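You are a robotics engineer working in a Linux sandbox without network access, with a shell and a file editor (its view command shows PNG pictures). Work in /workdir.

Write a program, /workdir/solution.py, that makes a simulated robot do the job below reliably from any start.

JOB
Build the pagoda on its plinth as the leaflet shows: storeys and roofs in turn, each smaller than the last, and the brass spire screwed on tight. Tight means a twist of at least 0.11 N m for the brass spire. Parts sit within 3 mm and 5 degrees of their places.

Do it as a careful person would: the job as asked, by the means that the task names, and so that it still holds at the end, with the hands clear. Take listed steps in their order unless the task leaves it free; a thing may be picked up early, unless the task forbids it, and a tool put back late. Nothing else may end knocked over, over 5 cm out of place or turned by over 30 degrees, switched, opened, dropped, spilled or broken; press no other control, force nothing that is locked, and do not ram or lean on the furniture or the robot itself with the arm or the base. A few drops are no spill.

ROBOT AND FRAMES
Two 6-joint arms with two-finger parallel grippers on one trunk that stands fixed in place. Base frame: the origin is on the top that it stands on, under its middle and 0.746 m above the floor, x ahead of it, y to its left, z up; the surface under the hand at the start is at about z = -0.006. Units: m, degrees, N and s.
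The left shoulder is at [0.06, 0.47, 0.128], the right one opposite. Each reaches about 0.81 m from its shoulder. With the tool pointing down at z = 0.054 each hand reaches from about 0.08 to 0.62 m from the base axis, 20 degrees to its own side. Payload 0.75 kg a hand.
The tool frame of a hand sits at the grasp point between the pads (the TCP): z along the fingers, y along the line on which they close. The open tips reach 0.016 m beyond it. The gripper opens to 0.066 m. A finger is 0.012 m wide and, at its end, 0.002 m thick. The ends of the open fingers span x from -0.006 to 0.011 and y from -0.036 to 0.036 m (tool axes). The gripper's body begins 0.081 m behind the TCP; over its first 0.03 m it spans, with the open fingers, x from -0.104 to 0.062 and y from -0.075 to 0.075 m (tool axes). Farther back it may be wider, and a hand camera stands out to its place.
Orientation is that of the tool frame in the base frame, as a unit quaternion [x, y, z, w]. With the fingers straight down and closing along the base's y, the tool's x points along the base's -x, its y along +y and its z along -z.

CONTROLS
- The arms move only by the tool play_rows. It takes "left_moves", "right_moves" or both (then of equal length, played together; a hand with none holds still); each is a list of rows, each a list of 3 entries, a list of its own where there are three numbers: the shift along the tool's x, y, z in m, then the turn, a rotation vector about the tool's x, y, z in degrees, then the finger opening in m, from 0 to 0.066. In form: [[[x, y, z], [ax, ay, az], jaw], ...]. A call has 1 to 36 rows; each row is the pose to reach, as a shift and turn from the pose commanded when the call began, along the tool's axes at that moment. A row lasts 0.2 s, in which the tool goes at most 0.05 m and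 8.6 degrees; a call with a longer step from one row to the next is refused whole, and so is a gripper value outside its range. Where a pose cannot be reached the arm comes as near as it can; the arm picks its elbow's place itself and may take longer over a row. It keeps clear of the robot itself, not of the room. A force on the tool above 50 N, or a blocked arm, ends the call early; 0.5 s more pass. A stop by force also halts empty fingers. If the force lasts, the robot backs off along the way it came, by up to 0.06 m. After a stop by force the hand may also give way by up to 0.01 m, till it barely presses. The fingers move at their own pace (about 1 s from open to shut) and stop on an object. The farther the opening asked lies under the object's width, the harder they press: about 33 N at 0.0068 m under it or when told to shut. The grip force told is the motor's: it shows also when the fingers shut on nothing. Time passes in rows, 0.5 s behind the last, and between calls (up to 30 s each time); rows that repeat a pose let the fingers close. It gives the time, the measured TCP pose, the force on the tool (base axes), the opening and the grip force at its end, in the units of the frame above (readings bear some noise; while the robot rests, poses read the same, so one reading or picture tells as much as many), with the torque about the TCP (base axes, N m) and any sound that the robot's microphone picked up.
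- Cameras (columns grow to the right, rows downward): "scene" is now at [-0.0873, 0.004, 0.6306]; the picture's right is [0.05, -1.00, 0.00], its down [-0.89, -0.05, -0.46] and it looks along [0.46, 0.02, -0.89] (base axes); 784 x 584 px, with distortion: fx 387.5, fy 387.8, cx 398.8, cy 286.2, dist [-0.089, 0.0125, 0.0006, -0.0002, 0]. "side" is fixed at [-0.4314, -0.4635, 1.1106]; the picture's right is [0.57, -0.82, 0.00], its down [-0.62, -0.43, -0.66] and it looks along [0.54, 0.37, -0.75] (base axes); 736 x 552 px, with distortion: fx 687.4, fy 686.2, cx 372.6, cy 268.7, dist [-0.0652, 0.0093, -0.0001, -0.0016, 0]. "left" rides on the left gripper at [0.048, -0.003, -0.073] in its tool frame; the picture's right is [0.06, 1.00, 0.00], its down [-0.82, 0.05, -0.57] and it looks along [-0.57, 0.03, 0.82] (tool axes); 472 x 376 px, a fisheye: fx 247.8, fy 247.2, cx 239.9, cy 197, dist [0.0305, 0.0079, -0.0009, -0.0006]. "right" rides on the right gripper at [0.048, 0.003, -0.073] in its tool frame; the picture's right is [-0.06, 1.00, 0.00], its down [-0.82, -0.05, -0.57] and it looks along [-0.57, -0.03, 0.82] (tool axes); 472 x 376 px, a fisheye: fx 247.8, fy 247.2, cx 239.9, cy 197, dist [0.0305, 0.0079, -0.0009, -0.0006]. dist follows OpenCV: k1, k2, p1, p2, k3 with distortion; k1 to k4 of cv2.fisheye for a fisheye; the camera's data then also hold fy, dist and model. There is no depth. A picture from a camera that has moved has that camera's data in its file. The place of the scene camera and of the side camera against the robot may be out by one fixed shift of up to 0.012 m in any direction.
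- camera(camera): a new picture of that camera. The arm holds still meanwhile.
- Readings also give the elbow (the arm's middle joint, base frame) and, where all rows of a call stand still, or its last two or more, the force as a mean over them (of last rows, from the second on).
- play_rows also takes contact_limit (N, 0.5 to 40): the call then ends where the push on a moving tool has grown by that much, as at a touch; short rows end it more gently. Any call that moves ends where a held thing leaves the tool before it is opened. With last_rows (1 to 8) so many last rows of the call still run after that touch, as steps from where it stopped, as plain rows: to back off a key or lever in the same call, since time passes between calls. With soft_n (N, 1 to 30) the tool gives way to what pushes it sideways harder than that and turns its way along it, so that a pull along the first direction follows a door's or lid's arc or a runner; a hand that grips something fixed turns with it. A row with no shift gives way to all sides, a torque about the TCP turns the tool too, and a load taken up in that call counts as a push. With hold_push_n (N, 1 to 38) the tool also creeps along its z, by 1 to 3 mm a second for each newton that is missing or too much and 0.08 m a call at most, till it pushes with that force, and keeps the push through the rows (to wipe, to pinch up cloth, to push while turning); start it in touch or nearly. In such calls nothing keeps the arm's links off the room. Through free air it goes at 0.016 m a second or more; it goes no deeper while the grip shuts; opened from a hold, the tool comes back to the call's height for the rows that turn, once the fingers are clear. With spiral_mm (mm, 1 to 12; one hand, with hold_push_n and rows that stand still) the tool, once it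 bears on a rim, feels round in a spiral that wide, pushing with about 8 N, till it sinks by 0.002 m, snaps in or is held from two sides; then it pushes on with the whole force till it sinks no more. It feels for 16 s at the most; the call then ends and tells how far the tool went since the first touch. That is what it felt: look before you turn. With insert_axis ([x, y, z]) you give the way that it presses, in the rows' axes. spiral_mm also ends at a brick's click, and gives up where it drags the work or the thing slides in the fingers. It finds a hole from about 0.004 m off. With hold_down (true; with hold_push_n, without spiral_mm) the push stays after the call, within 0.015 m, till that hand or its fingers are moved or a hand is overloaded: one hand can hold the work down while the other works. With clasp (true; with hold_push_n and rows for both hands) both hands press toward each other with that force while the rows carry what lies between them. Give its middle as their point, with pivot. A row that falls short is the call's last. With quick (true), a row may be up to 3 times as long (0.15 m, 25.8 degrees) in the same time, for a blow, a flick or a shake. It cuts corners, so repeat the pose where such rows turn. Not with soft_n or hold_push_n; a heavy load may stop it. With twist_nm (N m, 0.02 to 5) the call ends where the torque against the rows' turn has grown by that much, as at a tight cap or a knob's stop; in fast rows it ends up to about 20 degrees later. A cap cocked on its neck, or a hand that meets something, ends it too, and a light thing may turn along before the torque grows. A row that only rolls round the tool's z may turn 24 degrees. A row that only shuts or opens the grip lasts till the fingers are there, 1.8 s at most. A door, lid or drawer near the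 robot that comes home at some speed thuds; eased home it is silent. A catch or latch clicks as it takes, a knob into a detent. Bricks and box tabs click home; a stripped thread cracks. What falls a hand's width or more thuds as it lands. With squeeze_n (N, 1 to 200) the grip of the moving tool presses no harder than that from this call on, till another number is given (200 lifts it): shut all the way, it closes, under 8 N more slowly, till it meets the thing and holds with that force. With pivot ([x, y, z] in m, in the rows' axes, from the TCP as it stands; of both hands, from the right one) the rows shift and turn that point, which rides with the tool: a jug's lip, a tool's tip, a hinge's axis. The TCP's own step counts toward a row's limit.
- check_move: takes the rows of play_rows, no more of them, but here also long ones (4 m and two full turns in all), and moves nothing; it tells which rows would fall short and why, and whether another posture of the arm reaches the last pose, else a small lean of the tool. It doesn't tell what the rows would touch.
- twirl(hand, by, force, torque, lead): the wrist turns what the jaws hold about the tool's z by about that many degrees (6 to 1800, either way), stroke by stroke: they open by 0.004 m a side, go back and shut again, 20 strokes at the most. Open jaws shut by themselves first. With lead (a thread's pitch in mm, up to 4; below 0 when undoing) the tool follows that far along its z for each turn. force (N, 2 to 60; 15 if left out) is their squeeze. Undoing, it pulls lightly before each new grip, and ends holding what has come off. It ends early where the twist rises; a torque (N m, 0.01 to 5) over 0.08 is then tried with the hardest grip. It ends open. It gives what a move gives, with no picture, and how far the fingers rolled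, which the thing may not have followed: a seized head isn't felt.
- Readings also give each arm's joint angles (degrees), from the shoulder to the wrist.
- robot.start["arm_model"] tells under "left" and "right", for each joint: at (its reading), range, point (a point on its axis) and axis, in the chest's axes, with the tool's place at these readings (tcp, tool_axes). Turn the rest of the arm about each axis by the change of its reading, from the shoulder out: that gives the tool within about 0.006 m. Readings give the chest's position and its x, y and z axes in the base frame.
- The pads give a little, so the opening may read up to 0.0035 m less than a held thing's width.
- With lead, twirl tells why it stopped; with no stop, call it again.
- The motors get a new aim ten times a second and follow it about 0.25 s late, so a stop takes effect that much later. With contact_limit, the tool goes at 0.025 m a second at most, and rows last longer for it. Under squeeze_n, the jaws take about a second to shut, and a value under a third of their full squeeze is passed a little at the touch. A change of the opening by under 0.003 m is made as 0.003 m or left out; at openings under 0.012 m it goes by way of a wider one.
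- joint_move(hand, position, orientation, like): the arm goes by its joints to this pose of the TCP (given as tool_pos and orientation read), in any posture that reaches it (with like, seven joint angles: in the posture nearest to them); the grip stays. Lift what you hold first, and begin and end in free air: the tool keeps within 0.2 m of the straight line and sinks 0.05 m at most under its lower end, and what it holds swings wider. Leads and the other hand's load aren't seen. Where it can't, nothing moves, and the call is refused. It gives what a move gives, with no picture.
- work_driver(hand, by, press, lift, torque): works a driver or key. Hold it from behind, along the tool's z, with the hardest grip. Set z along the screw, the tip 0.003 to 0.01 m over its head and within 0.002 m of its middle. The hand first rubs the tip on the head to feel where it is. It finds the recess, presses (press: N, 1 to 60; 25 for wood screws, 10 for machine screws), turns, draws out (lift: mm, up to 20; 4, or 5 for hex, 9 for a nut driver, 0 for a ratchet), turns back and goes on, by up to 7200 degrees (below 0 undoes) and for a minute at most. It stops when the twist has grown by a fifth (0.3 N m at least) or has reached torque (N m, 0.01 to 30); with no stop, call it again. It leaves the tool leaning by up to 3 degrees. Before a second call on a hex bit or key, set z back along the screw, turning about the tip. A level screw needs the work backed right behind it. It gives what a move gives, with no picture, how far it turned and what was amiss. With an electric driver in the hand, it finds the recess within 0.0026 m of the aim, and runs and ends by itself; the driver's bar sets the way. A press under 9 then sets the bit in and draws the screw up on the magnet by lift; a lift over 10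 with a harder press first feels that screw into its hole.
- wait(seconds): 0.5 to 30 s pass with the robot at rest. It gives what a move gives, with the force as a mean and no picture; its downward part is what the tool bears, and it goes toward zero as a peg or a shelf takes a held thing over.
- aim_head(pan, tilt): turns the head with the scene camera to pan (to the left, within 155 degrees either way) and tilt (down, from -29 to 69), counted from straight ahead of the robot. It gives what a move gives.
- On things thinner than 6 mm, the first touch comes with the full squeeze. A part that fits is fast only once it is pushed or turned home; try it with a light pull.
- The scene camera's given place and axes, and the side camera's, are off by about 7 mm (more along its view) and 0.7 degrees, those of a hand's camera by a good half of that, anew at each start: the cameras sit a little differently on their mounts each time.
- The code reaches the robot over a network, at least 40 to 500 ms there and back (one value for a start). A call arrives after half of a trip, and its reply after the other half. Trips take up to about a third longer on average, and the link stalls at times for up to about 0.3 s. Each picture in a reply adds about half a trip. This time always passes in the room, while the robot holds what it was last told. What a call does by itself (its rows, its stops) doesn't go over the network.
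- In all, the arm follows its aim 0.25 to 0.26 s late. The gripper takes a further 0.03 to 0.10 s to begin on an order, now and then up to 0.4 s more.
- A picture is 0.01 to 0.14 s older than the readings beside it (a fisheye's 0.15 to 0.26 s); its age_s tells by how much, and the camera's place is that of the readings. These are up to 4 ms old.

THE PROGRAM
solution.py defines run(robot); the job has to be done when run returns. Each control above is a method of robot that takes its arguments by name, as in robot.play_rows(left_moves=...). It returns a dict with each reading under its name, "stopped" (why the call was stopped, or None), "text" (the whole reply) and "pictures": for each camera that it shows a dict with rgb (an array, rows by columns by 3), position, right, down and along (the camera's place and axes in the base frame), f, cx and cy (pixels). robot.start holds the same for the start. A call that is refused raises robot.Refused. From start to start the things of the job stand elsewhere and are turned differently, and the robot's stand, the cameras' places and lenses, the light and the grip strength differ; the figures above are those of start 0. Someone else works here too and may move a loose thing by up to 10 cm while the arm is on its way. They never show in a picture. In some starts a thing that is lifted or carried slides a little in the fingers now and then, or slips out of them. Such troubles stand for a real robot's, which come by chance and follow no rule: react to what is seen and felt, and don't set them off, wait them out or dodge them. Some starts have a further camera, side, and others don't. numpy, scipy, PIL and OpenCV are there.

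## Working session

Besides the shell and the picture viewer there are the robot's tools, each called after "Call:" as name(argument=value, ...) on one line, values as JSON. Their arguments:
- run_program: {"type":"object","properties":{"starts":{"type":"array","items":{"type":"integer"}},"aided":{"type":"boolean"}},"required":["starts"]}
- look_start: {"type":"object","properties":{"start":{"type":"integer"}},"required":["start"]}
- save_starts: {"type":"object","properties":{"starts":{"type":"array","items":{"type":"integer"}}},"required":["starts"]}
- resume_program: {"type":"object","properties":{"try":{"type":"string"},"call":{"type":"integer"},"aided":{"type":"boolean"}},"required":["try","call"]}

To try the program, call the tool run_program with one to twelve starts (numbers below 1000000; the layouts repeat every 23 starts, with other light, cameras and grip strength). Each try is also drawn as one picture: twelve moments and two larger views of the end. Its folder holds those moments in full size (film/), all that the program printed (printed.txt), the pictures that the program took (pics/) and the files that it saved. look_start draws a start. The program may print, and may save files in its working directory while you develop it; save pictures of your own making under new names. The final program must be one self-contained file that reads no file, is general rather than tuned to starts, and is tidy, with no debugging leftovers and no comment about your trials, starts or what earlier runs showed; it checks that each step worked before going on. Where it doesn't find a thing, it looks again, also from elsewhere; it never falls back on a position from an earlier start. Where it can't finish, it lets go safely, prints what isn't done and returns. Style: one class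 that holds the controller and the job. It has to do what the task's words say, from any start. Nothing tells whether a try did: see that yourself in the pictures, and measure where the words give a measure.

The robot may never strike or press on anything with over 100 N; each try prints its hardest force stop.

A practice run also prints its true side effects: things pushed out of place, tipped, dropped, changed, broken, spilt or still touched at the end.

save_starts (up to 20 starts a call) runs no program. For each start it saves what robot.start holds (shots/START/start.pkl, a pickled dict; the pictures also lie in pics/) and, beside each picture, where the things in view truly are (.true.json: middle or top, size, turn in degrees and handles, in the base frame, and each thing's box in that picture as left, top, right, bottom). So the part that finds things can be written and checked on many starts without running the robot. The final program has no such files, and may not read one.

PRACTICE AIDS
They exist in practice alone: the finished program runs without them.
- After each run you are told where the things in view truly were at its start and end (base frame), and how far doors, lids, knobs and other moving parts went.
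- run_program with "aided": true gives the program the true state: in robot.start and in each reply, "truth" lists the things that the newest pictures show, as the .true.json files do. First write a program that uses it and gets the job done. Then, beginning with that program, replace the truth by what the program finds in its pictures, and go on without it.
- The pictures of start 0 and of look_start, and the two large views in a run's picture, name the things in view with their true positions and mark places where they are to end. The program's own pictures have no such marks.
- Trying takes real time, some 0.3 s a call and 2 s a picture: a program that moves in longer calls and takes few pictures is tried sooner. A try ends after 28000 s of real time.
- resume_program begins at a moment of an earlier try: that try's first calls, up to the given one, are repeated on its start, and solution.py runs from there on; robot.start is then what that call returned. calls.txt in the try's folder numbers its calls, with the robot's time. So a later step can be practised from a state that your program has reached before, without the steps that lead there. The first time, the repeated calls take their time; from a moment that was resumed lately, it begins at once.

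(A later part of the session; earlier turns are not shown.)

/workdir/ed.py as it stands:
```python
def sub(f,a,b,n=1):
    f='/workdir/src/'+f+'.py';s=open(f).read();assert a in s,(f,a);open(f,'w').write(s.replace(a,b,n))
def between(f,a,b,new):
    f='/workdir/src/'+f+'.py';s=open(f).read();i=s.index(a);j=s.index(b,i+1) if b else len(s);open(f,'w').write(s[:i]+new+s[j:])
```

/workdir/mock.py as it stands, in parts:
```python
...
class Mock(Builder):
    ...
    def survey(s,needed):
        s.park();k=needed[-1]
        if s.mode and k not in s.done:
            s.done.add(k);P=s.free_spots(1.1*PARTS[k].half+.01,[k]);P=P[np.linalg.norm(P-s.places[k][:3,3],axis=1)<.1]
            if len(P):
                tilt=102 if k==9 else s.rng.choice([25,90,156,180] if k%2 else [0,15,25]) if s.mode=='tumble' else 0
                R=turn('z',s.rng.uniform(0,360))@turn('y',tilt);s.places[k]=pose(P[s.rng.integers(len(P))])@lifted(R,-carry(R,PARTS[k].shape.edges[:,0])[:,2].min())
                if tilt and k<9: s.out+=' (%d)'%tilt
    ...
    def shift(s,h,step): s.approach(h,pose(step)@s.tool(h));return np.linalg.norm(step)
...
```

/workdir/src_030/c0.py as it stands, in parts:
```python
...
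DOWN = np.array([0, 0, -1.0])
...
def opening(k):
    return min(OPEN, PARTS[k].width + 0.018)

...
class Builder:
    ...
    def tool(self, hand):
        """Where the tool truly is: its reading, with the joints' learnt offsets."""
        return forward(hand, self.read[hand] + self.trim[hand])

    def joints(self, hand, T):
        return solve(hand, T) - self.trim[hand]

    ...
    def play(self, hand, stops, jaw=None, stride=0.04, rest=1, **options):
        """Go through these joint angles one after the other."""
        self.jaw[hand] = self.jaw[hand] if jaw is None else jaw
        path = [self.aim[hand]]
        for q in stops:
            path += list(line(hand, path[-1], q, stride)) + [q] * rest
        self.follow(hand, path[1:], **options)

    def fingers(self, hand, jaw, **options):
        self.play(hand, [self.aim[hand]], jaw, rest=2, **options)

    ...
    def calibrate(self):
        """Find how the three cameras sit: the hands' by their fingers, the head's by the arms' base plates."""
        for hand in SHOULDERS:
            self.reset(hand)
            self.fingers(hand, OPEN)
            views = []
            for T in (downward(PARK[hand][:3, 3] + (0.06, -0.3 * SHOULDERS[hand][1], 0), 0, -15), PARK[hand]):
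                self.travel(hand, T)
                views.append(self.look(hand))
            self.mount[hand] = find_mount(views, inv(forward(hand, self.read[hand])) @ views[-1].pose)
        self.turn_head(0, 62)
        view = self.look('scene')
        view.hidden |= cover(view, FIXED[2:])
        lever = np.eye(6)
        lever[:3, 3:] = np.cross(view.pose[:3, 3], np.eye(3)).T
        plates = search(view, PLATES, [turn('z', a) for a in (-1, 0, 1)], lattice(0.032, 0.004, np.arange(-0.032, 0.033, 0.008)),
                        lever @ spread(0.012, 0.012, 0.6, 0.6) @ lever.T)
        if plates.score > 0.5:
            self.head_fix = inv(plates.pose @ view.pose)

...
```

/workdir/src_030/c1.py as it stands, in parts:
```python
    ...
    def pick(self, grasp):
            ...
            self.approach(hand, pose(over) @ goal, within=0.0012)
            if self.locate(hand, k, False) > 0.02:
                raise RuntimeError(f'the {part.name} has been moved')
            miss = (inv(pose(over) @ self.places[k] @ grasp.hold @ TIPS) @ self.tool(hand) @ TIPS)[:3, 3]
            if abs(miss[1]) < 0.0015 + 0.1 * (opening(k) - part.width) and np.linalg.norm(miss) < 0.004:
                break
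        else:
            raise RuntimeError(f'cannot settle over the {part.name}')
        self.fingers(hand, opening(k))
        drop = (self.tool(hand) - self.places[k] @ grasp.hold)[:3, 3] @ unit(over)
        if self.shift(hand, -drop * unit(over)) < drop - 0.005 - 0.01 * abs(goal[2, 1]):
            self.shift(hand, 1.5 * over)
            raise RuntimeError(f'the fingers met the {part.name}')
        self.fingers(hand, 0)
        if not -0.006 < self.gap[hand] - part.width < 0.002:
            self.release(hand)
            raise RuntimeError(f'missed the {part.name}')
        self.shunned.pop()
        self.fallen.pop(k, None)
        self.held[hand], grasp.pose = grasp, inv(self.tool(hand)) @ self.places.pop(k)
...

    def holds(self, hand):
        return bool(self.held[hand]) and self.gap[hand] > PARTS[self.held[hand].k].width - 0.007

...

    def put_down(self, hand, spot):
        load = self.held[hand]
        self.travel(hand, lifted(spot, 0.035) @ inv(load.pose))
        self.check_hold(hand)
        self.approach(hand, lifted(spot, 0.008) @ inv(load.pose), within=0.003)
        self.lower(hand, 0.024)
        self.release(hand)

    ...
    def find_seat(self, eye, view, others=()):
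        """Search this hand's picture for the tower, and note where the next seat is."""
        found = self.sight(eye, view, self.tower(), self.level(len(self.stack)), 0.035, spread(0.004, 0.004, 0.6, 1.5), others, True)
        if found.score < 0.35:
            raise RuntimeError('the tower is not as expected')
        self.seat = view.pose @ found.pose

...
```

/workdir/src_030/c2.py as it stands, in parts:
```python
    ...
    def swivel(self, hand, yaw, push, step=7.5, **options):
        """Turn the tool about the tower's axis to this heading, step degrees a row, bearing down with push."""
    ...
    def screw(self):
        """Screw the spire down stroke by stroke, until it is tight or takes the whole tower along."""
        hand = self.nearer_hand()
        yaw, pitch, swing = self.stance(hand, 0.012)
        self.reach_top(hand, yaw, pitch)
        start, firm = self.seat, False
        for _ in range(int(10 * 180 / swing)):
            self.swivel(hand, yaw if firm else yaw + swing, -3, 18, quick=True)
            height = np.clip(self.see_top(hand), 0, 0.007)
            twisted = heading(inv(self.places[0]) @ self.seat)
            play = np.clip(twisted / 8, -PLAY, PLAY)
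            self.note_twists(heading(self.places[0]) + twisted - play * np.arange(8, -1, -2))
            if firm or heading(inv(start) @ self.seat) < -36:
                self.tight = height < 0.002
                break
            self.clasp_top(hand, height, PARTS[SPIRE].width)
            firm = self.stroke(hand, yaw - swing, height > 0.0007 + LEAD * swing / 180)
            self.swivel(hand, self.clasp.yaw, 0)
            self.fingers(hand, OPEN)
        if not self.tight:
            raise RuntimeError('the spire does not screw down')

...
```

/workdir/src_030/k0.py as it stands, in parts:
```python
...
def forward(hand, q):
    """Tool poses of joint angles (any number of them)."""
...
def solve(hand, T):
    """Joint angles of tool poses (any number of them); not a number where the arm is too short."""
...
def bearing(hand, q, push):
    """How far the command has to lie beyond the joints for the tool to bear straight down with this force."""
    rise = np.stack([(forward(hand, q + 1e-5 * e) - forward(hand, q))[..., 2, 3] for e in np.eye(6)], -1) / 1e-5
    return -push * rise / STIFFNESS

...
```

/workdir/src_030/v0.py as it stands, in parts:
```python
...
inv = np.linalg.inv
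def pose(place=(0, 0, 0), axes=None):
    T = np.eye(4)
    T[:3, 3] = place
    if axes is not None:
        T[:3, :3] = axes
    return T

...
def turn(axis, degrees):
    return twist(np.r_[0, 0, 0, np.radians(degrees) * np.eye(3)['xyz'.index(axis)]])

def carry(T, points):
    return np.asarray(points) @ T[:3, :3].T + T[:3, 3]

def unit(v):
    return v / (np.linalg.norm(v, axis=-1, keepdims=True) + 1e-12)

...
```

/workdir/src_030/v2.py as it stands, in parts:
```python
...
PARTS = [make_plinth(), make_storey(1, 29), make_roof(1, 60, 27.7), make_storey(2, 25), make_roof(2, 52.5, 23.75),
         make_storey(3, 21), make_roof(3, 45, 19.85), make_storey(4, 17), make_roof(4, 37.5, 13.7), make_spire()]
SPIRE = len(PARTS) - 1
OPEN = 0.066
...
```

```bash
cd /workdir && python3 - <<'E'
from ed import *
between('c1',"""        self.fingers(hand, opening(k))
        drop =""","""            self.shift(hand, 1.5 * over)""","""        if self.descend(hand, self.places[k] @ grasp.hold, unit(over), opening(k)) > 0.005 + 0.01 * abs(goal[2, 1]):
""")
sub('c1',"""    def holds(self, hand):""",'''    def descend(self, hand, goal, up, jaw):
        """Narrow the fingers and take them down to goal; tells by how much they stay short of it."""
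        short, free = (self.tool(hand) - goal)[:3, 3] @ up, self.push(hand)
        self.fingers(hand, jaw)
        for _ in range(2):
            self.shift(hand, -short * up)
            short = (self.tool(hand) - goal)[:3, 3] @ up
            if short < 0.0035 or self.push(hand) > free + 5:
                break
        return short

    def holds(self, hand):''')
between('c1',"""        self.fingers(hand, OPEN)
        self.shift(hand, -0.035 * DOWN)""","""    def put_down""",'''        self.fingers(hand, min(OPEN, self.gap[hand] + 0.022))
        self.shift(hand, -0.035 * DOWN)
        self.jaw[hand] = OPEN

    def lower(self, hand, most, step=0.003, hardest=14):
        """Go down in short steps until the load is borne and a nudge sinks it no farther; then ease the pressure."""
        level, free = self.tool(hand)[2, 3], max(self.push(hand), 0)
        for _ in np.arange(0, most, step):
            self.shift(hand, step * DOWN)
            level -= step
            if self.push(hand) > free + hardest:
                break
            if self.tool(hand)[2, 3] > level + 0.003:
                aim, stuck = self.aim[hand], self.tool(hand)[2, 3]
                self.play(hand, [aim + bearing(hand, aim, 5), aim], rest=2)
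                if self.tool(hand)[2, 3] > stuck - 0.0015:
                    break
        if self.push(hand) > free + 10:
            self.play(hand, [self.aim[hand] - bearing(hand, self.aim[hand], self.push(hand) - free - 6)])

''')
sub('c1',"self.lower(hand, 0.024)","self.lower(hand, 0.024, hardest=9)")
sub('c0',"""    def joints(self, hand, T):""",'''    def push(self, hand):
        """How hard the tool seems to bear down; the joints' friction shows in it too."""
        return self.reply[hand + '_wrist_force'][2]

    def joints(self, hand, T):''')
sub('c2',"""                self.fingers(hand, OPEN)
                return
        raise RuntimeError('the spire does not go onto its stud')
""",'''                self.unclasp(hand)
                return
        raise RuntimeError('the spire does not go onto its stud')

    def unclasp(self, hand):
        """Let go of the spire, which can cling to a pad: open a little, roll off it, and only then open wide."""
        self.fingers(hand, PARTS[SPIRE].width + 0.009)
        aim = forward(hand, self.aim[hand])
        axis = pose(carry(aim, (0, 0, 0.0105)))
        self.play(hand, [solve(hand, axis @ turn('z', 20) @ inv(axis) @ aim), self.aim[hand]])
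        self.fingers(hand, OPEN)
''')
sub('c2',"""            self.swivel(hand, self.clasp.yaw, 0)
            self.fingers(hand, OPEN)""","""            self.swivel(hand, self.clasp.yaw, 0)
            self.unclasp(hand)""")
sub('c2',"""        if found.score < 0.35:
            raise RuntimeError('the top roof""","""        if found.score < 0.35:
            self.survey([])
            raise RuntimeError('the top roof""")
E
grep -n "width" src/v*.py | head; sed -n '/^def find_parts/,/^def /p' src/v3.py; ./mk.sh dev 'VERBOSE=False'; cat mock.py | head -60
```

```text
src/v0.py:37:    """Edges and convex slices of a body with this many sides; its profile is (half width, height, material beneath) in mm."""
src/v2.py:15:    return SimpleNamespace(name=f'storey {number}', stuff=RED, shape=shape, half=half, rise=0.030, width=2 * half, tips=0.013, sure=0.45,
src/v2.py:23:                           width=deck / 500, tips=0.0185, sure=0.45, yaws=QUARTERS, pitches=FROM_ABOVE, faces=(0,))
src/v2.py:32:                           width=0.023, sure=0.38, yaws=range(0, 360, 12), pitches=pitches, faces=(0, 102))
def find_parts(view, wanted, centre, span):
    """Fits (in the camera's frame) of those wanted parts that stand on the table round centre."""
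    found, near = {}, view.fisheye
    shifts = lattice(0.018, 0.003, (-0.012, 0, 0.012)) if near else lattice(0.012, 0.003)
    for stuff in {PARTS[k].stuff for k in wanted}:
        kin = [k for k, part in enumerate(PARTS) if part.stuff == stuff]
        for spot in spots(view, stuff, np.array(centre), span, 3 if near or stuff == BRASS else len(kin) + 4):
            if stuff == BRASS and not near:
                if not any(np.linalg.norm((view.pose @ f.pose - spot)[:2, 3]) < 0.04 for f in found.values()):
                    found.setdefault(SPIRE, missed(inv(view.pose) @ spot @ LYING, None))
                continue
            if stuff == BRASS:
                guesses, doubt = [spot @ turn('z', a) @ LYING for a in range(-30, 31, 10)] + [spot], spread(0.006, 0.006, 4, 4)
            else:
                guesses, doubt = [spot @ turn('z', a) for a in range(0, 90, 10)], spread(0.01, 0.01, 4 if near else 1, 6)
            fits = {k: search(view, [(PARTS[k].shape, np.eye(4))], guesses, shifts, doubt) for k in kin}
            k = max(fits, key=lambda k: fits[k].score)
            if k in wanted and fits[k].score > (found[k].score if k in found else PARTS[k].sure) and fits[k].support > 30:
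                found[k] = fits[k]
    return found

def find_tumbled(view, k, middle, others):
from lib import *
import traceback
class Mock(Builder):
    def __init__(s,n,rng=None,mode=''):
        d=startof(n);th=truth(n);Builder.__init__(s,SimpleNamespace(start=d,Refused=KeyError));s.out='';s.rng=rng;s.mode=mode;s.done=set()
        s.table=th[NAMES[1]]['foot_top_z'][0]
        if NAMES[9] not in th: th[NAMES[9]]=dict(name='spire',centre=[.608,-.154,0],yaw=117,tilt=102)
        s.places={k:settled(k,truepose(th[NAMES[k]])) for k in range(10)}
        v=make_view(d['pictures']['scene']);s.leaflet=find_leaflet(v,s.table);v.known=cover(v,FIXED+[s.leaflet]*bool(s.leaflet))
        m=cover(v,[box(b.pose,*(b.half+.03)) for b in s.things()])
        for h in SHOULDERS:
            c,r=arm_balls(h,toolof(d,h));m|=cover(v,(),c,r+.02);s.mount[h]=inv(toolof(d,h))@make_view(d['pictures'][h]).pose
            s.read[h]=s.aim[h]=solve(h,PARK[h]);s.trim[h]=np.radians(rng.normal(0,[1,.5,.5,2.5,1.5,2.5])) if mode else np.zeros(6)
        v.smooth[m]=np.median(v.smooth[200:400,250:550].reshape(-1,3),0);s.floor=top_view(v,(.25,0,s.table),.62)
    def survey(s,needed):
        s.park();k=needed[-1]
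        if s.mode and k not in s.done:
            s.done.add(k);P=s.free_spots(1.1*PARTS[k].half+.01,[k]);P=P[np.linalg.norm(P-s.places[k][:3,3],axis=1)<.1]
            if len(P):
                tilt=102 if k==9 else s.rng.choice([25,90,156,180] if k%2 else [0,15,25]) if s.mode=='tumble' else 0
                R=turn('z',s.rng.uniform(0,360))@turn('y',tilt);s.places[k]=pose(P[s.rng.integers(len(P))])@lifted(R,-carry(R,PARTS[k].shape.edges[:,0])[:,2].min())
                if tilt and k<9: s.out+=' (%d)'%tilt
    def follow(s,h,path,**o):
        if not np.isfinite(path).all(): raise RuntimeError('nan')
        s.aim[h]=np.clip(path[-1],*STOPS);s.read[h]=s.aim[h]+droop(h,s.aim[h]);s.gap[h]=s.jaw[h] or PARTS[min(9,len(s.stack))].width
    def reset(s,h): s.shift(h,-.02*DOWN)
    def approach(s,h,goal,*a,**k):
        q=s.joints(h,goal);s.follow(h,[q-droop(h,q)])
    def shift(s,h,step): s.approach(h,pose(step)@s.tool(h));return np.linalg.norm(step)
    def locate(s,*a): return 0
    def check_hold(s,h): pass
    def lower(s,h,most,*a): s.shift(h,.008*DOWN)
    def pick(s,g): s.out+=' %d%s%d'%(g.k,g.hand[0],g.pitch)+('/%.1f'%g.ease if g.ease<.5 else '');Builder.pick(s,g)
    def look(s,c): return SimpleNamespace(pose=I4)
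    def find_seat(s,eye,*a):
        h=OTHER[eye];k=s.held[h].k;s.approach(h,s.shunned.pop()[1]);s.release(h);del s.places[k];s.stack.append(s.stack[-1]@pose((0,0,PARTS[k-1].rise)));raise StopIteration
    def mount_spire(s,h): s.held[h]=None;s.shift(h,.022*DOWN);s.stack.append(s.stack[-1]@pose((0,0,.028)));s.fingers(h,OPEN);s.park()
if __name__=='__main__':
  mode=sys.argv[2] if len(sys.argv)>2 else ''
  for n in eval(sys.argv[1]):
    t=time.time();b=Mock(n%23,np.random.default_rng(n),mode);bad=0
    for i in range(30):
        try: b.advance()
        except StopIteration: pass
        except RuntimeError as e:
            k=len(b.stack);b.out+=' [%s %s]'%(e,b.places[k][:2,3] if k in b.places else '');bad+=1
        if len(b.stack)>9 or bad>1: break
    print(n,'OK' if len(b.stack)>9 else 'FAIL',b.out,'%.0fs'%(time.time()-t),flush=True)
```

Call:
run_program(starts=[139,145,148,149,150,151,152,154,155,156,157,159], aided=true)

```text
start 139: the program ran to its end; ended at 1223 s after 652 calls; force stops 0; side effects: none; picture: runs/035_start139/film.png
truly, at the start (base frame, m): pagoda plinth middle [0.228, -0.285, 0.02], turned -70.0 degrees; largest pagoda storey middle [0.445, -0.05, 0.02], turned -166.0 degrees; largest pagoda roof middle [0.207, 0.282, 0.019], turned 10.0 degrees; second largest pagoda storey middle [0.243, 0.123, 0.02], turned -128.0 degrees; second largest pagoda roof middle [0.37, -0.253, 0.019], turned -72.0 degrees; second smallest pagoda storey middle [0.426, -0.355, 0.02], turned -97.0 degrees; second smallest pagoda roof middle [0.293, -0.01, 0.019], turned -155.0 degrees; smallest pagoda storey middle [0.252, -0.164, 0.02], turned 149.0 degrees; smallest pagoda roof middle [0.628, -0.426, 0.018], turned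 7.0 degrees; brass spire middle [0.191, -0.067, 0.008], turned -89.0 degrees; pen pot middle [0.545, 0.598, 0.049], turned -75.0 degrees
truly, at the end (base frame, m): pagoda plinth middle [0.233, -0.278, 0.02], turned -75.0 degrees; largest pagoda storey middle [0.233, -0.279, 0.051], turned -165.0 degrees; largest pagoda roof middle [0.233, -0.279, 0.08], turned 16.0 degrees; second largest pagoda storey middle [0.233, -0.279, 0.109], turned 16.0 degrees; second largest pagoda roof middle [0.232, -0.278, 0.138], turned 105.0 degrees; second smallest pagoda storey middle [0.233, -0.278, 0.167], turned 15.0 degrees; second smallest pagoda roof middle [0.233, -0.278, 0.196], turned -165.0 degrees; smallest pagoda storey middle [0.233, -0.278, 0.225], turned -74.0 degrees; smallest pagoda roof middle [0.233, -0.278, 0.253], turned 16.0 degrees; brass spire middle [0.233, -0.278, 0.29], turned 170.0 degrees; pen pot middle [0.545, 0.598, 0.049], turned -75.0 degrees
159 Trouble: cannot line the storey 2 up
234 Trouble: the right arm stopped short: stopped in row 4 (right hand): the held thing left the tool; the command
652 The pagoda is built.

start 145: the program ran to its end; ended at 1037 s after 570 calls; force stops 0; side effects: none; picture: runs/035_start145/film.png
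truly, at the start (base frame, m): pagoda plinth middle [0.336, 0.148, 0.02], turned -84.0 degrees; largest pagoda storey middle [0.289, -0.345, 0.02], turned -174.0 degrees; largest pagoda roof middle [0.293, 0.457, 0.019], turned -164.0 degrees; second largest pagoda storey middle [0.183, 0.288, 0.02], turned -118.0 degrees; second largest pagoda roof middle [0.279, -0.04, 0.019], turned 73.0 degrees; second smallest pagoda storey middle [0.132, -0.2, 0.02], turned -168.0 degrees; second smallest pagoda roof middle [0.123, -0.046, 0.019], turned -66.0 degrees; smallest pagoda storey middle [0.125, 0.055, 0.02], turned -20.0 degrees; smallest pagoda roof middle [0.424, -0.24, 0.018], turned -131.0 degrees; brass spire middle [0.038, -0.331, 0.008], turned -54.0 degrees; pagoda leaflet middle [0.552, 0.097, 0.132], turned -81.0 degrees
truly, at the end (base frame, m): pagoda plinth middle [0.337, 0.147, 0.02], turned -86.0 degrees; largest pagoda storey middle [0.337, 0.147, 0.051], turned -175.0 degrees; largest pagoda roof middle [0.337, 0.147, 0.08], turned 93.0 degrees; second largest pagoda storey middle [0.337, 0.148, 0.109], turned -178.0 degrees; second largest pagoda roof middle [0.337, 0.148, 0.138], turned 94.0 degrees; second smallest pagoda storey middle [0.337, 0.148, 0.167], turned -176.0 degrees; second smallest pagoda roof middle [0.337, 0.148, 0.196], turned 4.0 degrees; smallest pagoda storey middle [0.338, 0.148, 0.225], turned 2.0 degrees; smallest pagoda roof middle [0.338, 0.149, 0.253], turned -178.0 degrees; brass spire middle [0.338, 0.149, 0.29], turned -73.0 degrees; notebook middle [0.594, -0.572, 0.006], turned -97.0 degrees; pen pot middle [0.623, 0.659, 0.049], turned -89.0 degrees
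570 The pagoda is built.

start 148: the program ran to its end; ended at 1279 s after 614 calls; force stops 0; side effects: none; picture: runs/035_start148/film.png
truly, at the start (base frame, m): pagoda plinth middle [0.22, -0.012, 0.014], turned 2.0 degrees; largest pagoda storey middle [0.32, -0.474, 0.014], turned -112.0 degrees; largest pagoda roof middle [0.455, 0.303, 0.013], turned 121.0 degrees; second largest pagoda storey middle [0.427, 0.05, 0.014], turned -28.0 degrees; second largest pagoda roof middle [0.493, -0.114, 0.013], turned 119.0 degrees; second smallest pagoda storey middle [0.497, -0.402, 0.014], turned -90.0 degrees; second smallest pagoda roof middle [0.138, 0.266, 0.013], turned -120.0 degrees; smallest pagoda storey middle [0.247, -0.188, 0.014], turned 103.0 degrees; smallest pagoda roof middle [0.34, -0.309, 0.012], turned 4.0 degrees; brass spire middle [0.192, -0.288, 0.002], turned 162.0 degrees; pagoda leaflet middle [0.692, 0.037, 0.126], turned -81.0 degrees
truly, at the end (base frame, m): pagoda plinth middle [0.22, -0.012, 0.014], turned 2.0 degrees; largest pagoda storey middle [0.22, -0.012, 0.045], turned 1.0 degrees; largest pagoda roof middle [0.219, -0.011, 0.074], turned 91.0 degrees; second largest pagoda storey middle [0.219, -0.012, 0.103], turned -89.0 degrees; second largest pagoda roof middle [0.219, -0.012, 0.131], turned -178.0 degrees; second smallest pagoda storey middle [0.219, -0.012, 0.16], turned 2.0 degrees; second smallest pagoda roof middle [0.219, -0.012, 0.189], turned -178.0 degrees; smallest pagoda storey middle [0.219, -0.012, 0.218], turned -178.0 degrees; smallest pagoda roof middle [0.22, -0.012, 0.247], turned 2.0 degrees; brass spire middle [0.22, -0.012, 0.284], turned -20.0 degrees
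614 The pagoda is built.

start 149: the program ran to its end; ended at 1090 s after 571 calls; force stops 0; side effects: none; picture: runs/035_start149/film.png
truly, at the start (base frame, m): pagoda plinth middle [0.169, 0.128, 0.015], turned -60.0 degrees; largest pagoda storey middle [0.123, -0.148, 0.015], turned -171.0 degrees; largest pagoda roof middle [0.278, 0.355, 0.014], turned 143.0 degrees; second largest pagoda storey middle [-0.037, 0.206, 0.015], turned 36.0 degrees; second largest pagoda roof middle [0.352, 0.05, 0.014], turned -75.0 degrees; second smallest pagoda storey middle [0.263, -0.166, 0.015], turned 88.0 degrees; second smallest pagoda roof middle [0.368, 0.208, 0.014], turned -167.0 degrees; smallest pagoda storey middle [0.022, 0.327, 0.015], turned -100.0 degrees; smallest pagoda roof middle [0.327, -0.39, 0.013], turned 123.0 degrees; brass spire middle [0.513, -0.303, 0.003], turned -115.0 degrees; pagoda leaflet middle [0.583, 0.126, 0.127], turned -80.0 degrees
truly, at the end (base frame, m): pagoda plinth middle [0.17, 0.127, 0.015], turned -59.0 degrees; largest pagoda storey middle [0.17, 0.127, 0.046], turned -152.0 degrees; largest pagoda roof middle [0.17, 0.127, 0.075], turned 119.0 degrees; second largest pagoda storey middle [0.169, 0.127, 0.104], turned 119.0 degrees; second largest pagoda roof middle [0.169, 0.127, 0.133], turned -60.0 degrees; second smallest pagoda storey middle [0.169, 0.127, 0.162], turned 121.0 degrees; second smallest pagoda roof middle [0.169, 0.127, 0.191], turned -149.0 degrees; smallest pagoda storey middle [0.169, 0.127, 0.22], turned -149.0 degrees; smallest pagoda roof middle [0.169, 0.127, 0.248], turned 121.0 degrees; brass spire middle [0.169, 0.127, 0.286], turned 43.0 degrees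; pen pot middle [0.493, 0.775, 0.044], turned -77.0 degrees
571 The pagoda is built.

start 150: the program ran to its end; ended at 1554 s after 814 calls; force stops 0; side effects: none; picture: runs/035_start150/film.png
truly, at the start (base frame, m): pagoda plinth middle [0.205, -0.015, 0.014], turned -65.0 degrees; largest pagoda storey middle [0.066, -0.284, 0.013], turned -126.0 degrees; largest pagoda roof middle [0.432, 0.299, 0.012], turned -70.0 degrees; second largest pagoda storey middle [0.231, 0.195, 0.013], turned 64.0 degrees; second largest pagoda roof middle [0.246, -0.484, 0.012], turned -77.0 degrees; second smallest pagoda storey middle [0.37, -0.278, 0.013], turned 164.0 degrees; second smallest pagoda roof middle [0.35, 0.131, 0.012], turned 154.0 degrees; smallest pagoda storey middle [0.177, 0.276, 0.013], turned 164.0 degrees; smallest pagoda roof middle [0.118, -0.161, 0.012], turned -25.0 degrees; brass spire middle [0.34, -0.188, 0.001], turned 125.0 degrees; pagoda leaflet middle [0.665, -0.01, 0.126], turned -99.0 degrees
truly, at the end (base frame, m): pagoda plinth middle [0.205, -0.016, 0.014], turned -65.0 degrees; largest pagoda storey middle [0.205, -0.015, 0.044], turned -64.0 degrees; largest pagoda roof middle [0.205, -0.015, 0.073], turned -64.0 degrees; second largest pagoda storey middle [0.205, -0.014, 0.102], turned 26.0 degrees; second largest pagoda roof middle [0.204, -0.014, 0.131], turned -64.0 degrees; second smallest pagoda storey middle [0.24, -0.105, 0.014], turned -105.0 degrees; second smallest pagoda roof middle [0.175, -0.161, 0.012], turned -108.0 degrees; smallest pagoda storey middle [0.395, -0.134, 0.01], turned 61.0 degrees; smallest pagoda roof middle [0.277, -0.188, 0.01], turned -84.0 degrees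; brass spire middle [0.079, -0.119, 0.021], turned -54.0 degrees; notebook middle [0.529, -0.69, 0.0], turned -107.0 degrees
136 Trouble: the right arm stopped short: stopped in row 20 (right hand): the held thing left the tool; the comman
280 Trouble: the left arm stopped short: stopped in row 7 (left hand): the held thing left the tool; the commanded
457 Trouble: the tower is not as expected
485 Trouble: the tower is not as expected
511 Trouble: the tower is not as expected
536 Trouble: the tower is not as expected
563 Trouble: the tower is not as expected
588 Trouble: the tower is not as expected
613 Trouble: the tower is not as expected
641 Trouble: the tower is not as expected
668 Trouble: the tower is not as expected
694 Trouble: the tower is not as expected
720 Trouble: the tower is not as expected
749 Trouble: the tower is not as expected
775 Trouble: the tower is not as expected
802 Trouble: the tower is not as expected
814 Not done: the spire is not set, the spire is not tight

start 151: the program ran to its end; ended at 1296 s after 575 calls; force stops 0; side effects: none; picture: runs/035_start151/film.png
truly, at the start (base frame, m): pagoda plinth middle [0.202, 0.022, 0.015], turned 22.0 degrees; largest pagoda storey middle [0.38, -0.189, 0.015], turned -156.0 degrees; largest pagoda roof middle [0.436, 0.046, 0.014], turned 91.0 degrees; second largest pagoda storey middle [0.372, 0.289, 0.015], turned -69.0 degrees; second largest pagoda roof middle [0.255, -0.302, 0.014], turned -175.0 degrees; second smallest pagoda storey middle [0.117, -0.213, 0.015], turned -173.0 degrees; second smallest pagoda roof middle [0.418, 0.472, 0.014], turned 76.0 degrees; smallest pagoda storey middle [0.342, 0.142, 0.015], turned 25.0 degrees; smallest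 pagoda roof middle [0.007, -0.165, 0.013], turned 78.0 degrees; brass spire middle [0.106, -0.304, 0.003], turned 17.0 degrees; pagoda leaflet middle [0.638, -0.007, 0.128], turned -98.0 degrees
truly, at the end (base frame, m): pagoda plinth middle [0.201, 0.023, 0.015], turned 13.0 degrees; largest pagoda storey middle [0.201, 0.023, 0.046], turned -74.0 degrees; largest pagoda roof middle [0.201, 0.023, 0.075], turned 107.0 degrees; second largest pagoda storey middle [0.201, 0.023, 0.104], turned -76.0 degrees; second largest pagoda roof middle [0.201, 0.022, 0.133], turned -76.0 degrees; second smallest pagoda storey middle [0.201, 0.022, 0.162], turned -166.0 degrees; second smallest pagoda roof middle [0.2, 0.022, 0.191], turned 13.0 degrees; smallest pagoda storey middle [0.201, 0.022, 0.22], turned 13.0 degrees; smallest pagoda roof middle [0.201, 0.022, 0.248], turned 13.0 degrees; brass spire middle [0.201, 0.022, 0.286], turned -143.0 degrees; notebook middle [0.475, -0.623, 0.001], turned -111.0 degrees
575 The pagoda is built.

start 152: the program ran to its end; ended at 1241 s after 639 calls; force stops 0; side effects: none; picture: runs/035_start152/film.png
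truly, at the start (base frame, m): pagoda plinth middle [0.252, -0.008, 0.02], turned 94.0 degrees; largest pagoda storey middle [0.148, -0.252, 0.02], turned -54.0 degrees; largest pagoda roof middle [0.41, 0.347, 0.019], turned 83.0 degrees; second largest pagoda storey middle [0.173, 0.346, 0.02], turned 84.0 degrees; second largest pagoda roof middle [0.485, -0.06, 0.019], turned -154.0 degrees; second smallest pagoda storey middle [0.272, -0.22, 0.02], turned 117.0 degrees; second smallest pagoda roof middle [0.481, 0.181, 0.019], turned 173.0 degrees; smallest pagoda storey middle [0.329, 0.22, 0.02], turned -25.0 degrees; smallest pagoda roof middle [0.493, -0.416, 0.018], turned 103.0 degrees; brass spire middle [0.357, -0.264, 0.008], turned 120.0 degrees
truly, at the end (base frame, m): pagoda plinth middle [0.25, -0.005, 0.02], turned 87.0 degrees; largest pagoda storey middle [0.251, -0.005, 0.051], turned -2.0 degrees; largest pagoda roof middle [0.251, -0.004, 0.08], turned -4.0 degrees; second largest pagoda storey middle [0.251, -0.004, 0.109], turned 177.0 degrees; second largest pagoda roof middle [0.251, -0.004, 0.138], turned -93.0 degrees; second smallest pagoda storey middle [0.251, -0.005, 0.166], turned 178.0 degrees; second smallest pagoda roof middle [0.251, -0.004, 0.195], turned 88.0 degrees; smallest pagoda storey middle [0.251, -0.004, 0.224], turned -3.0 degrees; smallest pagoda roof middle [0.252, -0.003, 0.253], turned 177.0 degrees; brass spire middle [0.252, -0.003, 0.29], turned -111.0 degrees
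639 The pagoda is built.

start 154: the program ran to its end; ended at 980 s after 546 calls; force stops 0; side effects: none; picture: runs/035_start154/film.png
truly, at the start (base frame, m): pagoda plinth middle [0.192, -0.07, 0.014], turned 96.0 degrees; largest pagoda storey middle [0.166, -0.216, 0.013], turned 131.0 degrees; largest pagoda roof middle [0.296, 0.311, 0.012], turned -178.0 degrees; second largest pagoda storey middle [0.04, 0.123, 0.013], turned -28.0 degrees; second largest pagoda roof middle [0.395, -0.106, 0.012], turned 76.0 degrees; second smallest pagoda storey middle [0.414, -0.44, 0.013], turned -94.0 degrees; second smallest pagoda roof middle [0.364, 0.063, 0.012], turned 109.0 degrees; smallest pagoda storey middle [0.263, -0.181, 0.013], turned 45.0 degrees; smallest pagoda roof middle [0.389, -0.333, 0.012], turned 41.0 degrees; brass spire middle [0.526, -0.101, 0.001], turned 59.0 degrees; pagoda leaflet middle [0.689, -0.099, 0.126], turned -77.0 degrees
truly, at the end (base frame, m): pagoda plinth middle [0.192, -0.069, 0.014], turned 96.0 degrees; largest pagoda storey middle [0.191, -0.069, 0.044], turned -174.0 degrees; largest pagoda roof middle [0.191, -0.069, 0.073], turned 96.0 degrees; second largest pagoda storey middle [0.191, -0.07, 0.102], turned 6.0 degrees; second largest pagoda roof middle [0.19, -0.07, 0.131], turned 97.0 degrees; second smallest pagoda storey middle [0.19, -0.07, 0.16], turned 6.0 degrees; second smallest pagoda roof middle [0.19, -0.069, 0.189], turned 96.0 degrees; smallest pagoda storey middle [0.19, -0.069, 0.218], turned 7.0 degrees; smallest pagoda roof middle [0.19, -0.069, 0.247], turned 97.0 degrees; brass spire middle [0.19, -0.069, 0.284], turned -111.0 degrees; pen pot middle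 [0.596, 0.605, 0.042], turned -78.0 degrees
546 The pagoda is built.

start 155: the program ran to its end; ended at 1066 s after 628 calls; force stops 0; side effects: none; picture: runs/035_start155/film.png
truly, at the start (base frame, m): pagoda plinth middle [0.341, -0.059, 0.018], turned -6.0 degrees; largest pagoda storey middle [0.027, -0.184, 0.017], turned 7.0 degrees; largest pagoda roof middle [0.327, 0.463, 0.016], turned 6.0 degrees; second largest pagoda storey middle [0.212, 0.24, 0.017], turned 25.0 degrees; second largest pagoda roof middle [0.25, -0.239, 0.016], turned -98.0 degrees; second smallest pagoda storey middle [0.069, -0.303, 0.017], turned 148.0 degrees; second smallest pagoda roof middle [0.305, 0.105, 0.016], turned -75.0 degrees; smallest pagoda storey middle [0.162, 0.014, 0.017], turned -124.0 degrees; smallest pagoda roof middle [0.219, -0.385, 0.016], turned 165.0 degrees; brass spire middle [0.13, -0.091, 0.005], turned 90.0 degrees; pagoda leaflet middle [0.583, -0.033, 0.13], turned -76.0 degrees
truly, at the end (base frame, m): pagoda plinth middle [0.341, -0.058, 0.018], turned -6.0 degrees; largest pagoda storey middle [0.341, -0.058, 0.048], turned -6.0 degrees; largest pagoda roof middle [0.341, -0.058, 0.077], turned -8.0 degrees; second largest pagoda storey middle [0.341, -0.058, 0.106], turned -98.0 degrees; second largest pagoda roof middle [0.341, -0.058, 0.135], turned -96.0 degrees; second smallest pagoda storey middle [0.341, -0.059, 0.164], turned 173.0 degrees; second smallest pagoda roof middle [0.341, -0.059, 0.193], turned -8.0 degrees; smallest pagoda storey middle [0.341, -0.059, 0.222], turned -97.0 degrees; smallest pagoda roof middle [0.341, -0.059, 0.251], turned 84.0 degrees; brass spire middle [0.341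, -0.059, 0.288], turned 162.0 degrees; notebook middle [0.606, -0.583, 0.004], turned -97.0 degrees
628 The pagoda is built.

start 156: the program ran to its end; ended at 983 s after 575 calls; force stops 0; side effects: none; picture: runs/035_start156/film.png
truly, at the start (base frame, m): pagoda plinth middle [0.246, 0.021, 0.012], turned 45.0 degrees; largest pagoda storey middle [0.243, -0.39, 0.012], turned 63.0 degrees; largest pagoda roof middle [0.428, 0.367, 0.011], turned 60.0 degrees; second largest pagoda storey middle [0.211, 0.29, 0.012], turned -169.0 degrees; second largest pagoda roof middle [0.456, -0.25, 0.011], turned 171.0 degrees; second smallest pagoda storey middle [0.094, -0.154, 0.012], turned 171.0 degrees; second smallest pagoda roof middle [0.44, 0.202, 0.011], turned -30.0 degrees; smallest pagoda storey middle [0.41, 0.089, 0.012], turned 144.0 degrees; smallest pagoda roof middle [0.337, -0.242, 0.01], turned -96.0 degrees; brass spire middle [0.274, -0.316, 0.0], turned 167.0 degrees; pagoda leaflet middle [0.654, 0.049, 0.125], turned -100.0 degrees
truly, at the end (base frame, m): pagoda plinth middle [0.246, 0.021, 0.012], turned 45.0 degrees; largest pagoda storey middle [0.246, 0.021, 0.043], turned 42.0 degrees; largest pagoda roof middle [0.246, 0.021, 0.072], turned 44.0 degrees; second largest pagoda storey middle [0.246, 0.021, 0.101], turned -136.0 degrees; second largest pagoda roof middle [0.246, 0.021, 0.13], turned -135.0 degrees; second smallest pagoda storey middle [0.246, 0.021, 0.159], turned 136.0 degrees; second smallest pagoda roof middle [0.246, 0.021, 0.188], turned -45.0 degrees; smallest pagoda storey middle [0.245, 0.021, 0.217], turned 44.0 degrees; smallest pagoda roof middle [0.245, 0.021, 0.245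], turned -134.0 degrees; brass spire middle [0.245, 0.021, 0.283], turned -93.0 degrees
236 Trouble: the storey 4 has been moved
575 The pagoda is built.

start 157: the program ran to its end; ended at 958 s after 535 calls; force stops 0; side effects: none; picture: runs/035_start157/film.png
truly, at the start (base frame, m): pagoda plinth middle [0.252, 0.069, 0.02], turned -107.0 degrees; largest pagoda storey middle [0.096, -0.142, 0.02], turned 45.0 degrees; largest pagoda roof middle [0.34, 0.413, 0.019], turned 1.0 degrees; second largest pagoda storey middle [0.084, 0.167, 0.02], turned -167.0 degrees; second largest pagoda roof middle [0.387, -0.128, 0.019], turned -153.0 degrees; second smallest pagoda storey middle [0.587, -0.198, 0.02], turned -118.0 degrees; second smallest pagoda roof middle [0.406, 0.26, 0.019], turned 71.0 degrees; smallest pagoda storey middle [0.383, 0.054, 0.02], turned 153.0 degrees; smallest pagoda roof middle [0.277, -0.281, 0.018], turned 116.0 degrees; brass spire middle [0.38, -0.278, 0.008], turned 135.0 degrees; pagoda leaflet middle [0.644, 0.143, 0.132], turned -83.0 degrees
truly, at the end (base frame, m): pagoda plinth middle [0.251, 0.068, 0.02], turned -118.0 degrees; largest pagoda storey middle [0.251, 0.068, 0.051], turned 63.0 degrees; largest pagoda roof middle [0.251, 0.068, 0.08], turned -119.0 degrees; second largest pagoda storey middle [0.251, 0.069, 0.109], turned 151.0 degrees; second largest pagoda roof middle [0.251, 0.069, 0.138], turned -118.0 degrees; second smallest pagoda storey middle [0.251, 0.069, 0.167], turned -117.0 degrees; second smallest pagoda roof middle [0.251, 0.069, 0.196], turned -27.0 degrees; smallest pagoda roof middle [0.251, 0.069, 0.253], turned 62.0 degrees; brass spire middle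 [0.251, 0.069, 0.29], turned -142.0 degrees
535 The pagoda is built.

start 159: the program ran to its end; ended at 1406 s after 744 calls; force stops 0; side effects: none; picture: runs/035_start159/film.png
truly, at the start (base frame, m): pagoda plinth middle [0.424, -0.065, 0.013], turned -172.0 degrees; largest pagoda storey middle [0.172, -0.307, 0.012], turned -50.0 degrees; largest pagoda roof middle [0.422, 0.371, 0.011], turned 168.0 degrees; second largest pagoda storey middle [0.174, 0.244, 0.012], turned -113.0 degrees; second largest pagoda roof middle [0.397, 0.158, 0.011], turned -101.0 degrees; second smallest pagoda storey middle [0.271, 0.015, 0.012], turned -153.0 degrees; second smallest pagoda roof middle [0.252, 0.437, 0.011], turned 36.0 degrees; smallest pagoda storey middle [0.268, 0.084, 0.012], turned -88.0 degrees; smallest pagoda roof middle [0.393, -0.246, 0.011], turned -70.0 degrees; brass spire middle [0.608, -0.154, 0.0], turned 117.0 degrees; pagoda leaflet middle [0.7, 0.126, 0.125], turned -90.0 degrees
truly, at the end (base frame, m): pagoda plinth middle [0.423, -0.06, 0.013], turned -176.0 degrees; largest pagoda storey middle [0.423, -0.06, 0.043], turned -89.0 degrees; largest pagoda roof middle [0.423, -0.06, 0.072], turned -177.0 degrees; second largest pagoda storey middle [0.423, -0.06, 0.101], turned -176.0 degrees; second largest pagoda roof middle [0.424, -0.06, 0.13], turned -86.0 degrees; second smallest pagoda storey middle [0.424, -0.06, 0.159], turned -85.0 degrees; second smallest pagoda roof middle [0.423, -0.06, 0.188], turned 5.0 degrees; smallest pagoda storey middle [0.423, -0.06, 0.217], turned -175.0 degrees; smallest pagoda roof middle [0.423, -0.06, 0.245], turned -87.0 degrees; brass spire middle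 [0.423, -0.06, 0.283], turned -31.0 degrees
318 Trouble: the right arm stopped short: stopped in row 7 (right hand): the held thing left the tool; the command
355 Trouble: the spire needs another grip
367 Trouble: the right arm stopped short: stopped in row 5 (right hand): the held thing left the tool; the command
372 Trouble: the spire needs another grip
744 The pagoda is built.
```

```bash
cd /workdir && sed -n '/stance/,$p' runs/035_start150/log.txt | cut -c1-230 | head -48; sed -n '/^1[0-5][0-9] /p' runs/035_start139/log.txt | cut -c1-200
```

```text
416 stance ('right', 0.035) (np.float64(72.24577384474078), 5, 90)
416 pick right 9 348 68 0.70 [ 62.  21. 112. -44.  58. -39.] at [ 0.35 -0.21  0.01] [-0.98 -0.   -0.21] t 741.5
419  locate right 9 moved 26.1 0.30 0.63 trim [ 0.5 -0.4 -0.2 -0.2 -0.4 -1.6]
424  locate right 9 moved 8.4 0.66 trim 
427  locate right 9 moved 0.8 0.66 trim 
432 put right [ 0.4  -0.22 -0.  ]
440  lower None [0.4, -1.1, 4.8]
444 survey [0, 9] [206. -15.  -6.] [0.205, -0.016, 0.014] -65.0
444 stance ('right', 0.035) (np.float64(72.24577384474078), 5, 90)
444 pick right 9 24 5 1.00 [ 36.  21. 104.  -0.  51.   0.] at [ 0.41 -0.22 -0.  ] [0. 0. 1.] t 793.9
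446  locate right 9 moved 8.2 0.83 trim [ 0.5 -0.4 -0.2 -0.2 -0.4 -1.6]
450  locate right 9 moved 1.2 0.78 trim 
457  tower right 0.31 [-5.  -0.  16.4  0.6 -1.   0.7] [ 0.5 -0.4 -0.2 -0.2 -0.4 -1.6]
457 Trouble: the tower is not as expected
458 put right [ 0.08 -0.12 -0.01]
467  lower None [-0.1, -5.5, 12.8]
472 survey [0, 9] [206. -15.  -6.] [0.205, -0.016, 0.014] -65.0
472 stance ('right', 0.035) (np.float64(72.24577384474078), 5, 90)
472 pick right 9 288 5 0.99 [ 87.   9. 123.  -0.  43.   3.] at [ 0.08 -0.12 -0.01] [0. 0. 1.] t 849.2
474  locate right 9 moved 2.2 0.73 trim [ 0.5 -0.4 -0.2 -0.2 -0.4 -1.6]
478  locate right 9 moved 1.5 0.73 trim 
485  tower right 0.25 [-3.7 -0.9 12.8  0.8 -0.6  0.9] [ 0.5 -0.4 -0.2 -0.2 -0.4 -1.6]
485 Trouble: the tower is not as expected
486 put right [ 0.08 -0.12 -0.01]
494  lower None [0.6, 0.2, 11.0]
499 survey [0, 9] [206. -15.  -6.] [0.205, -0.016, 0.014] -65.0
499 stance ('right', 0.035) (np.float64(72.24577384474078), 5, 90)
499 pick right 9 192 5 1.00 [ 87.  10. 122.  -0.  43.   3.] at [ 0.08 -0.12 -0.01] [0. 0. 1.] t 903.8
501  locate right 9 moved 2.8 0.73 trim [ 0.5 -0.4 -0.2 -0.2 -0.4 -1.6]
504  locate right 9 moved 2.4 0.72 trim 
511  tower right 0.27 [-4.6  1.9  3.6 -0.3 -0.7  0.8] [ 0.5 -0.4 -0.2 -0.2 -0.4 -1.6]
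511 Trouble: the tower is not as expected
512 put right [ 0.1   0.1  -0.01]
519  lower None [0.2, 1.8, 6.6]
524 survey [0, 9] [206. -15.  -6.] [0.205, -0.016, 0.014] -65.0
524 stance ('right', 0.035) (np.float64(72.24577384474078), 5, 90)
524 pick right 9 192 5 0.94 [86. 50. 52. -2. 74. 27.] at [ 0.1   0.11 -0.  ] [0. 0. 1.] t 954.5
527  locate right 9 moved 4.1 0.62 trim [ 0.5 -0.4 -0.2 -0.2 -0.4 -1.6]
529  locate right 9 moved 1.6 0.56 trim 
536  tower right 0.23 [-2.6 -1.3  8.5  0.5 -0.3  1.4] [ 0.5 -0.4 -0.2 -0.2 -0.4 -1.6]
536 Trouble: the tower is not as expected
537 put right [ 0.08 -0.12 -0.01]
546  lower None [-0.2, -7.7, 12.2]
551 survey [0, 9] [206. -15.  -6.] [0.205, -0.016, 0.014] -65.0
551 stance ('right', 0.035) (np.float64(72.24577384474078), 5, 90)
551 pick right 9 96 5 0.99 [ 87.  10. 122.  -0.  43.   3.] at [ 0.08 -0.12 -0.01] [0. 0. 1.] t 1010.6
553  locate right 9 moved 1.7 0.77 trim [ 0.5 -0.4 -0.2 -0.2 -0.4 -1.6]
556  locate right 9 moved 0.8 0.77 trim 
105  lower None [-1.5, -0.9, 9.5]
106  offset 0.64 0.55 [ 0.2 -1.1  0.6 -0.7 -0.   0.6] true [-1.3 -0.6 -1.   1. ] tilt 0 [-1.5, -0.9, 9.5]
109  placed true [-1.3 -0.6  0.   1. ] tilt 0
113 survey [0, 3, 4, 5, 6, 7, 8, 9] [ 233. -282.   -1.] [0.232, -0.281, 0.02] -70.0
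113 pick right 3 0 20 1.00 [75. 48. 54. -9. 59. 27.] at [ 0.24  0.12 -0.  ] [0. 0. 1.] t 191.8
116  locate right 3 moved 0.9 0.80 trim [ 0.4  0.1 -0.1 -1.8  0.8 -4.6]
120  locate right 3 moved 0.5 0.87 trim 
129  tower left 0.62 [ 0.4  1.4 -0.  -0.1  0.  -0.4] [-1.2  0.3 -0.6  3.5  0.1  1.5]
131  offset 0.83 0.62 [ 3.3 -2.5 47.9  1.5 -0.4  3.9] true [ 0.6 -1.3 49.   1. ] tilt 0 [0.2, 2.1, 1.1]
134  offset 0.74 0.56 [-2.2 -0.4 14.4  0.3  0.4 -1.2] true [-3.7  1.4 15.  -3. ] tilt 2 [-0.2, 0.2, 1.1]
137  offset 0.75 0.54 [ 0.6 -0.9 12.5  1.2 -0.9  2.3] true [-2.4  2.  14.  -1. ] tilt 2 [-0.6, -0.3, 2.6]
139  offset 0.70 0.56 [ 1.3 -2.4 12.9  0.3 -1.2  2.4] true [-3.   3.3 15.  -3. ] tilt 3 [0.5, 0.6, 0.7]
144  offset 0.73 0.55 [-2.4  2.  15.7 -0.8  1.  -2.5] true [-4.5  5.  16.  -5. ] tilt 3 [-0.1, -0.2, 1.9]
148  offset 0.73 0.57 [-2.4  3.9 17.7 -1.2  1.7 -3. ] true [-2.7  4.2 16.  -3. ] tilt 3 [-0.1, 1.2, 2.1]
152  offset 0.75 0.58 [ 2.2 -2.4 12.6  1.5 -0.9  2.9] true [-0.9  0.4 14.  -0. ] tilt 1 [0.2, -0.5, 2.6]
155  offset 0.71 0.58 [ 1.7 -1.7 13.3  0.5 -1.   2.5] true [-1.5  1.7 15.  -2. ] tilt 2 [0.2, 0.2, 2.6]
157  offset 0.69 0.55 [ 1.7 -2.6 13.9  0.2 -0.9  2.5] true [-2.4  2.  16.  -4. ] tilt 3 [1.1, -0.3, 1.5]
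159 Trouble: cannot line the storey 2 up
```

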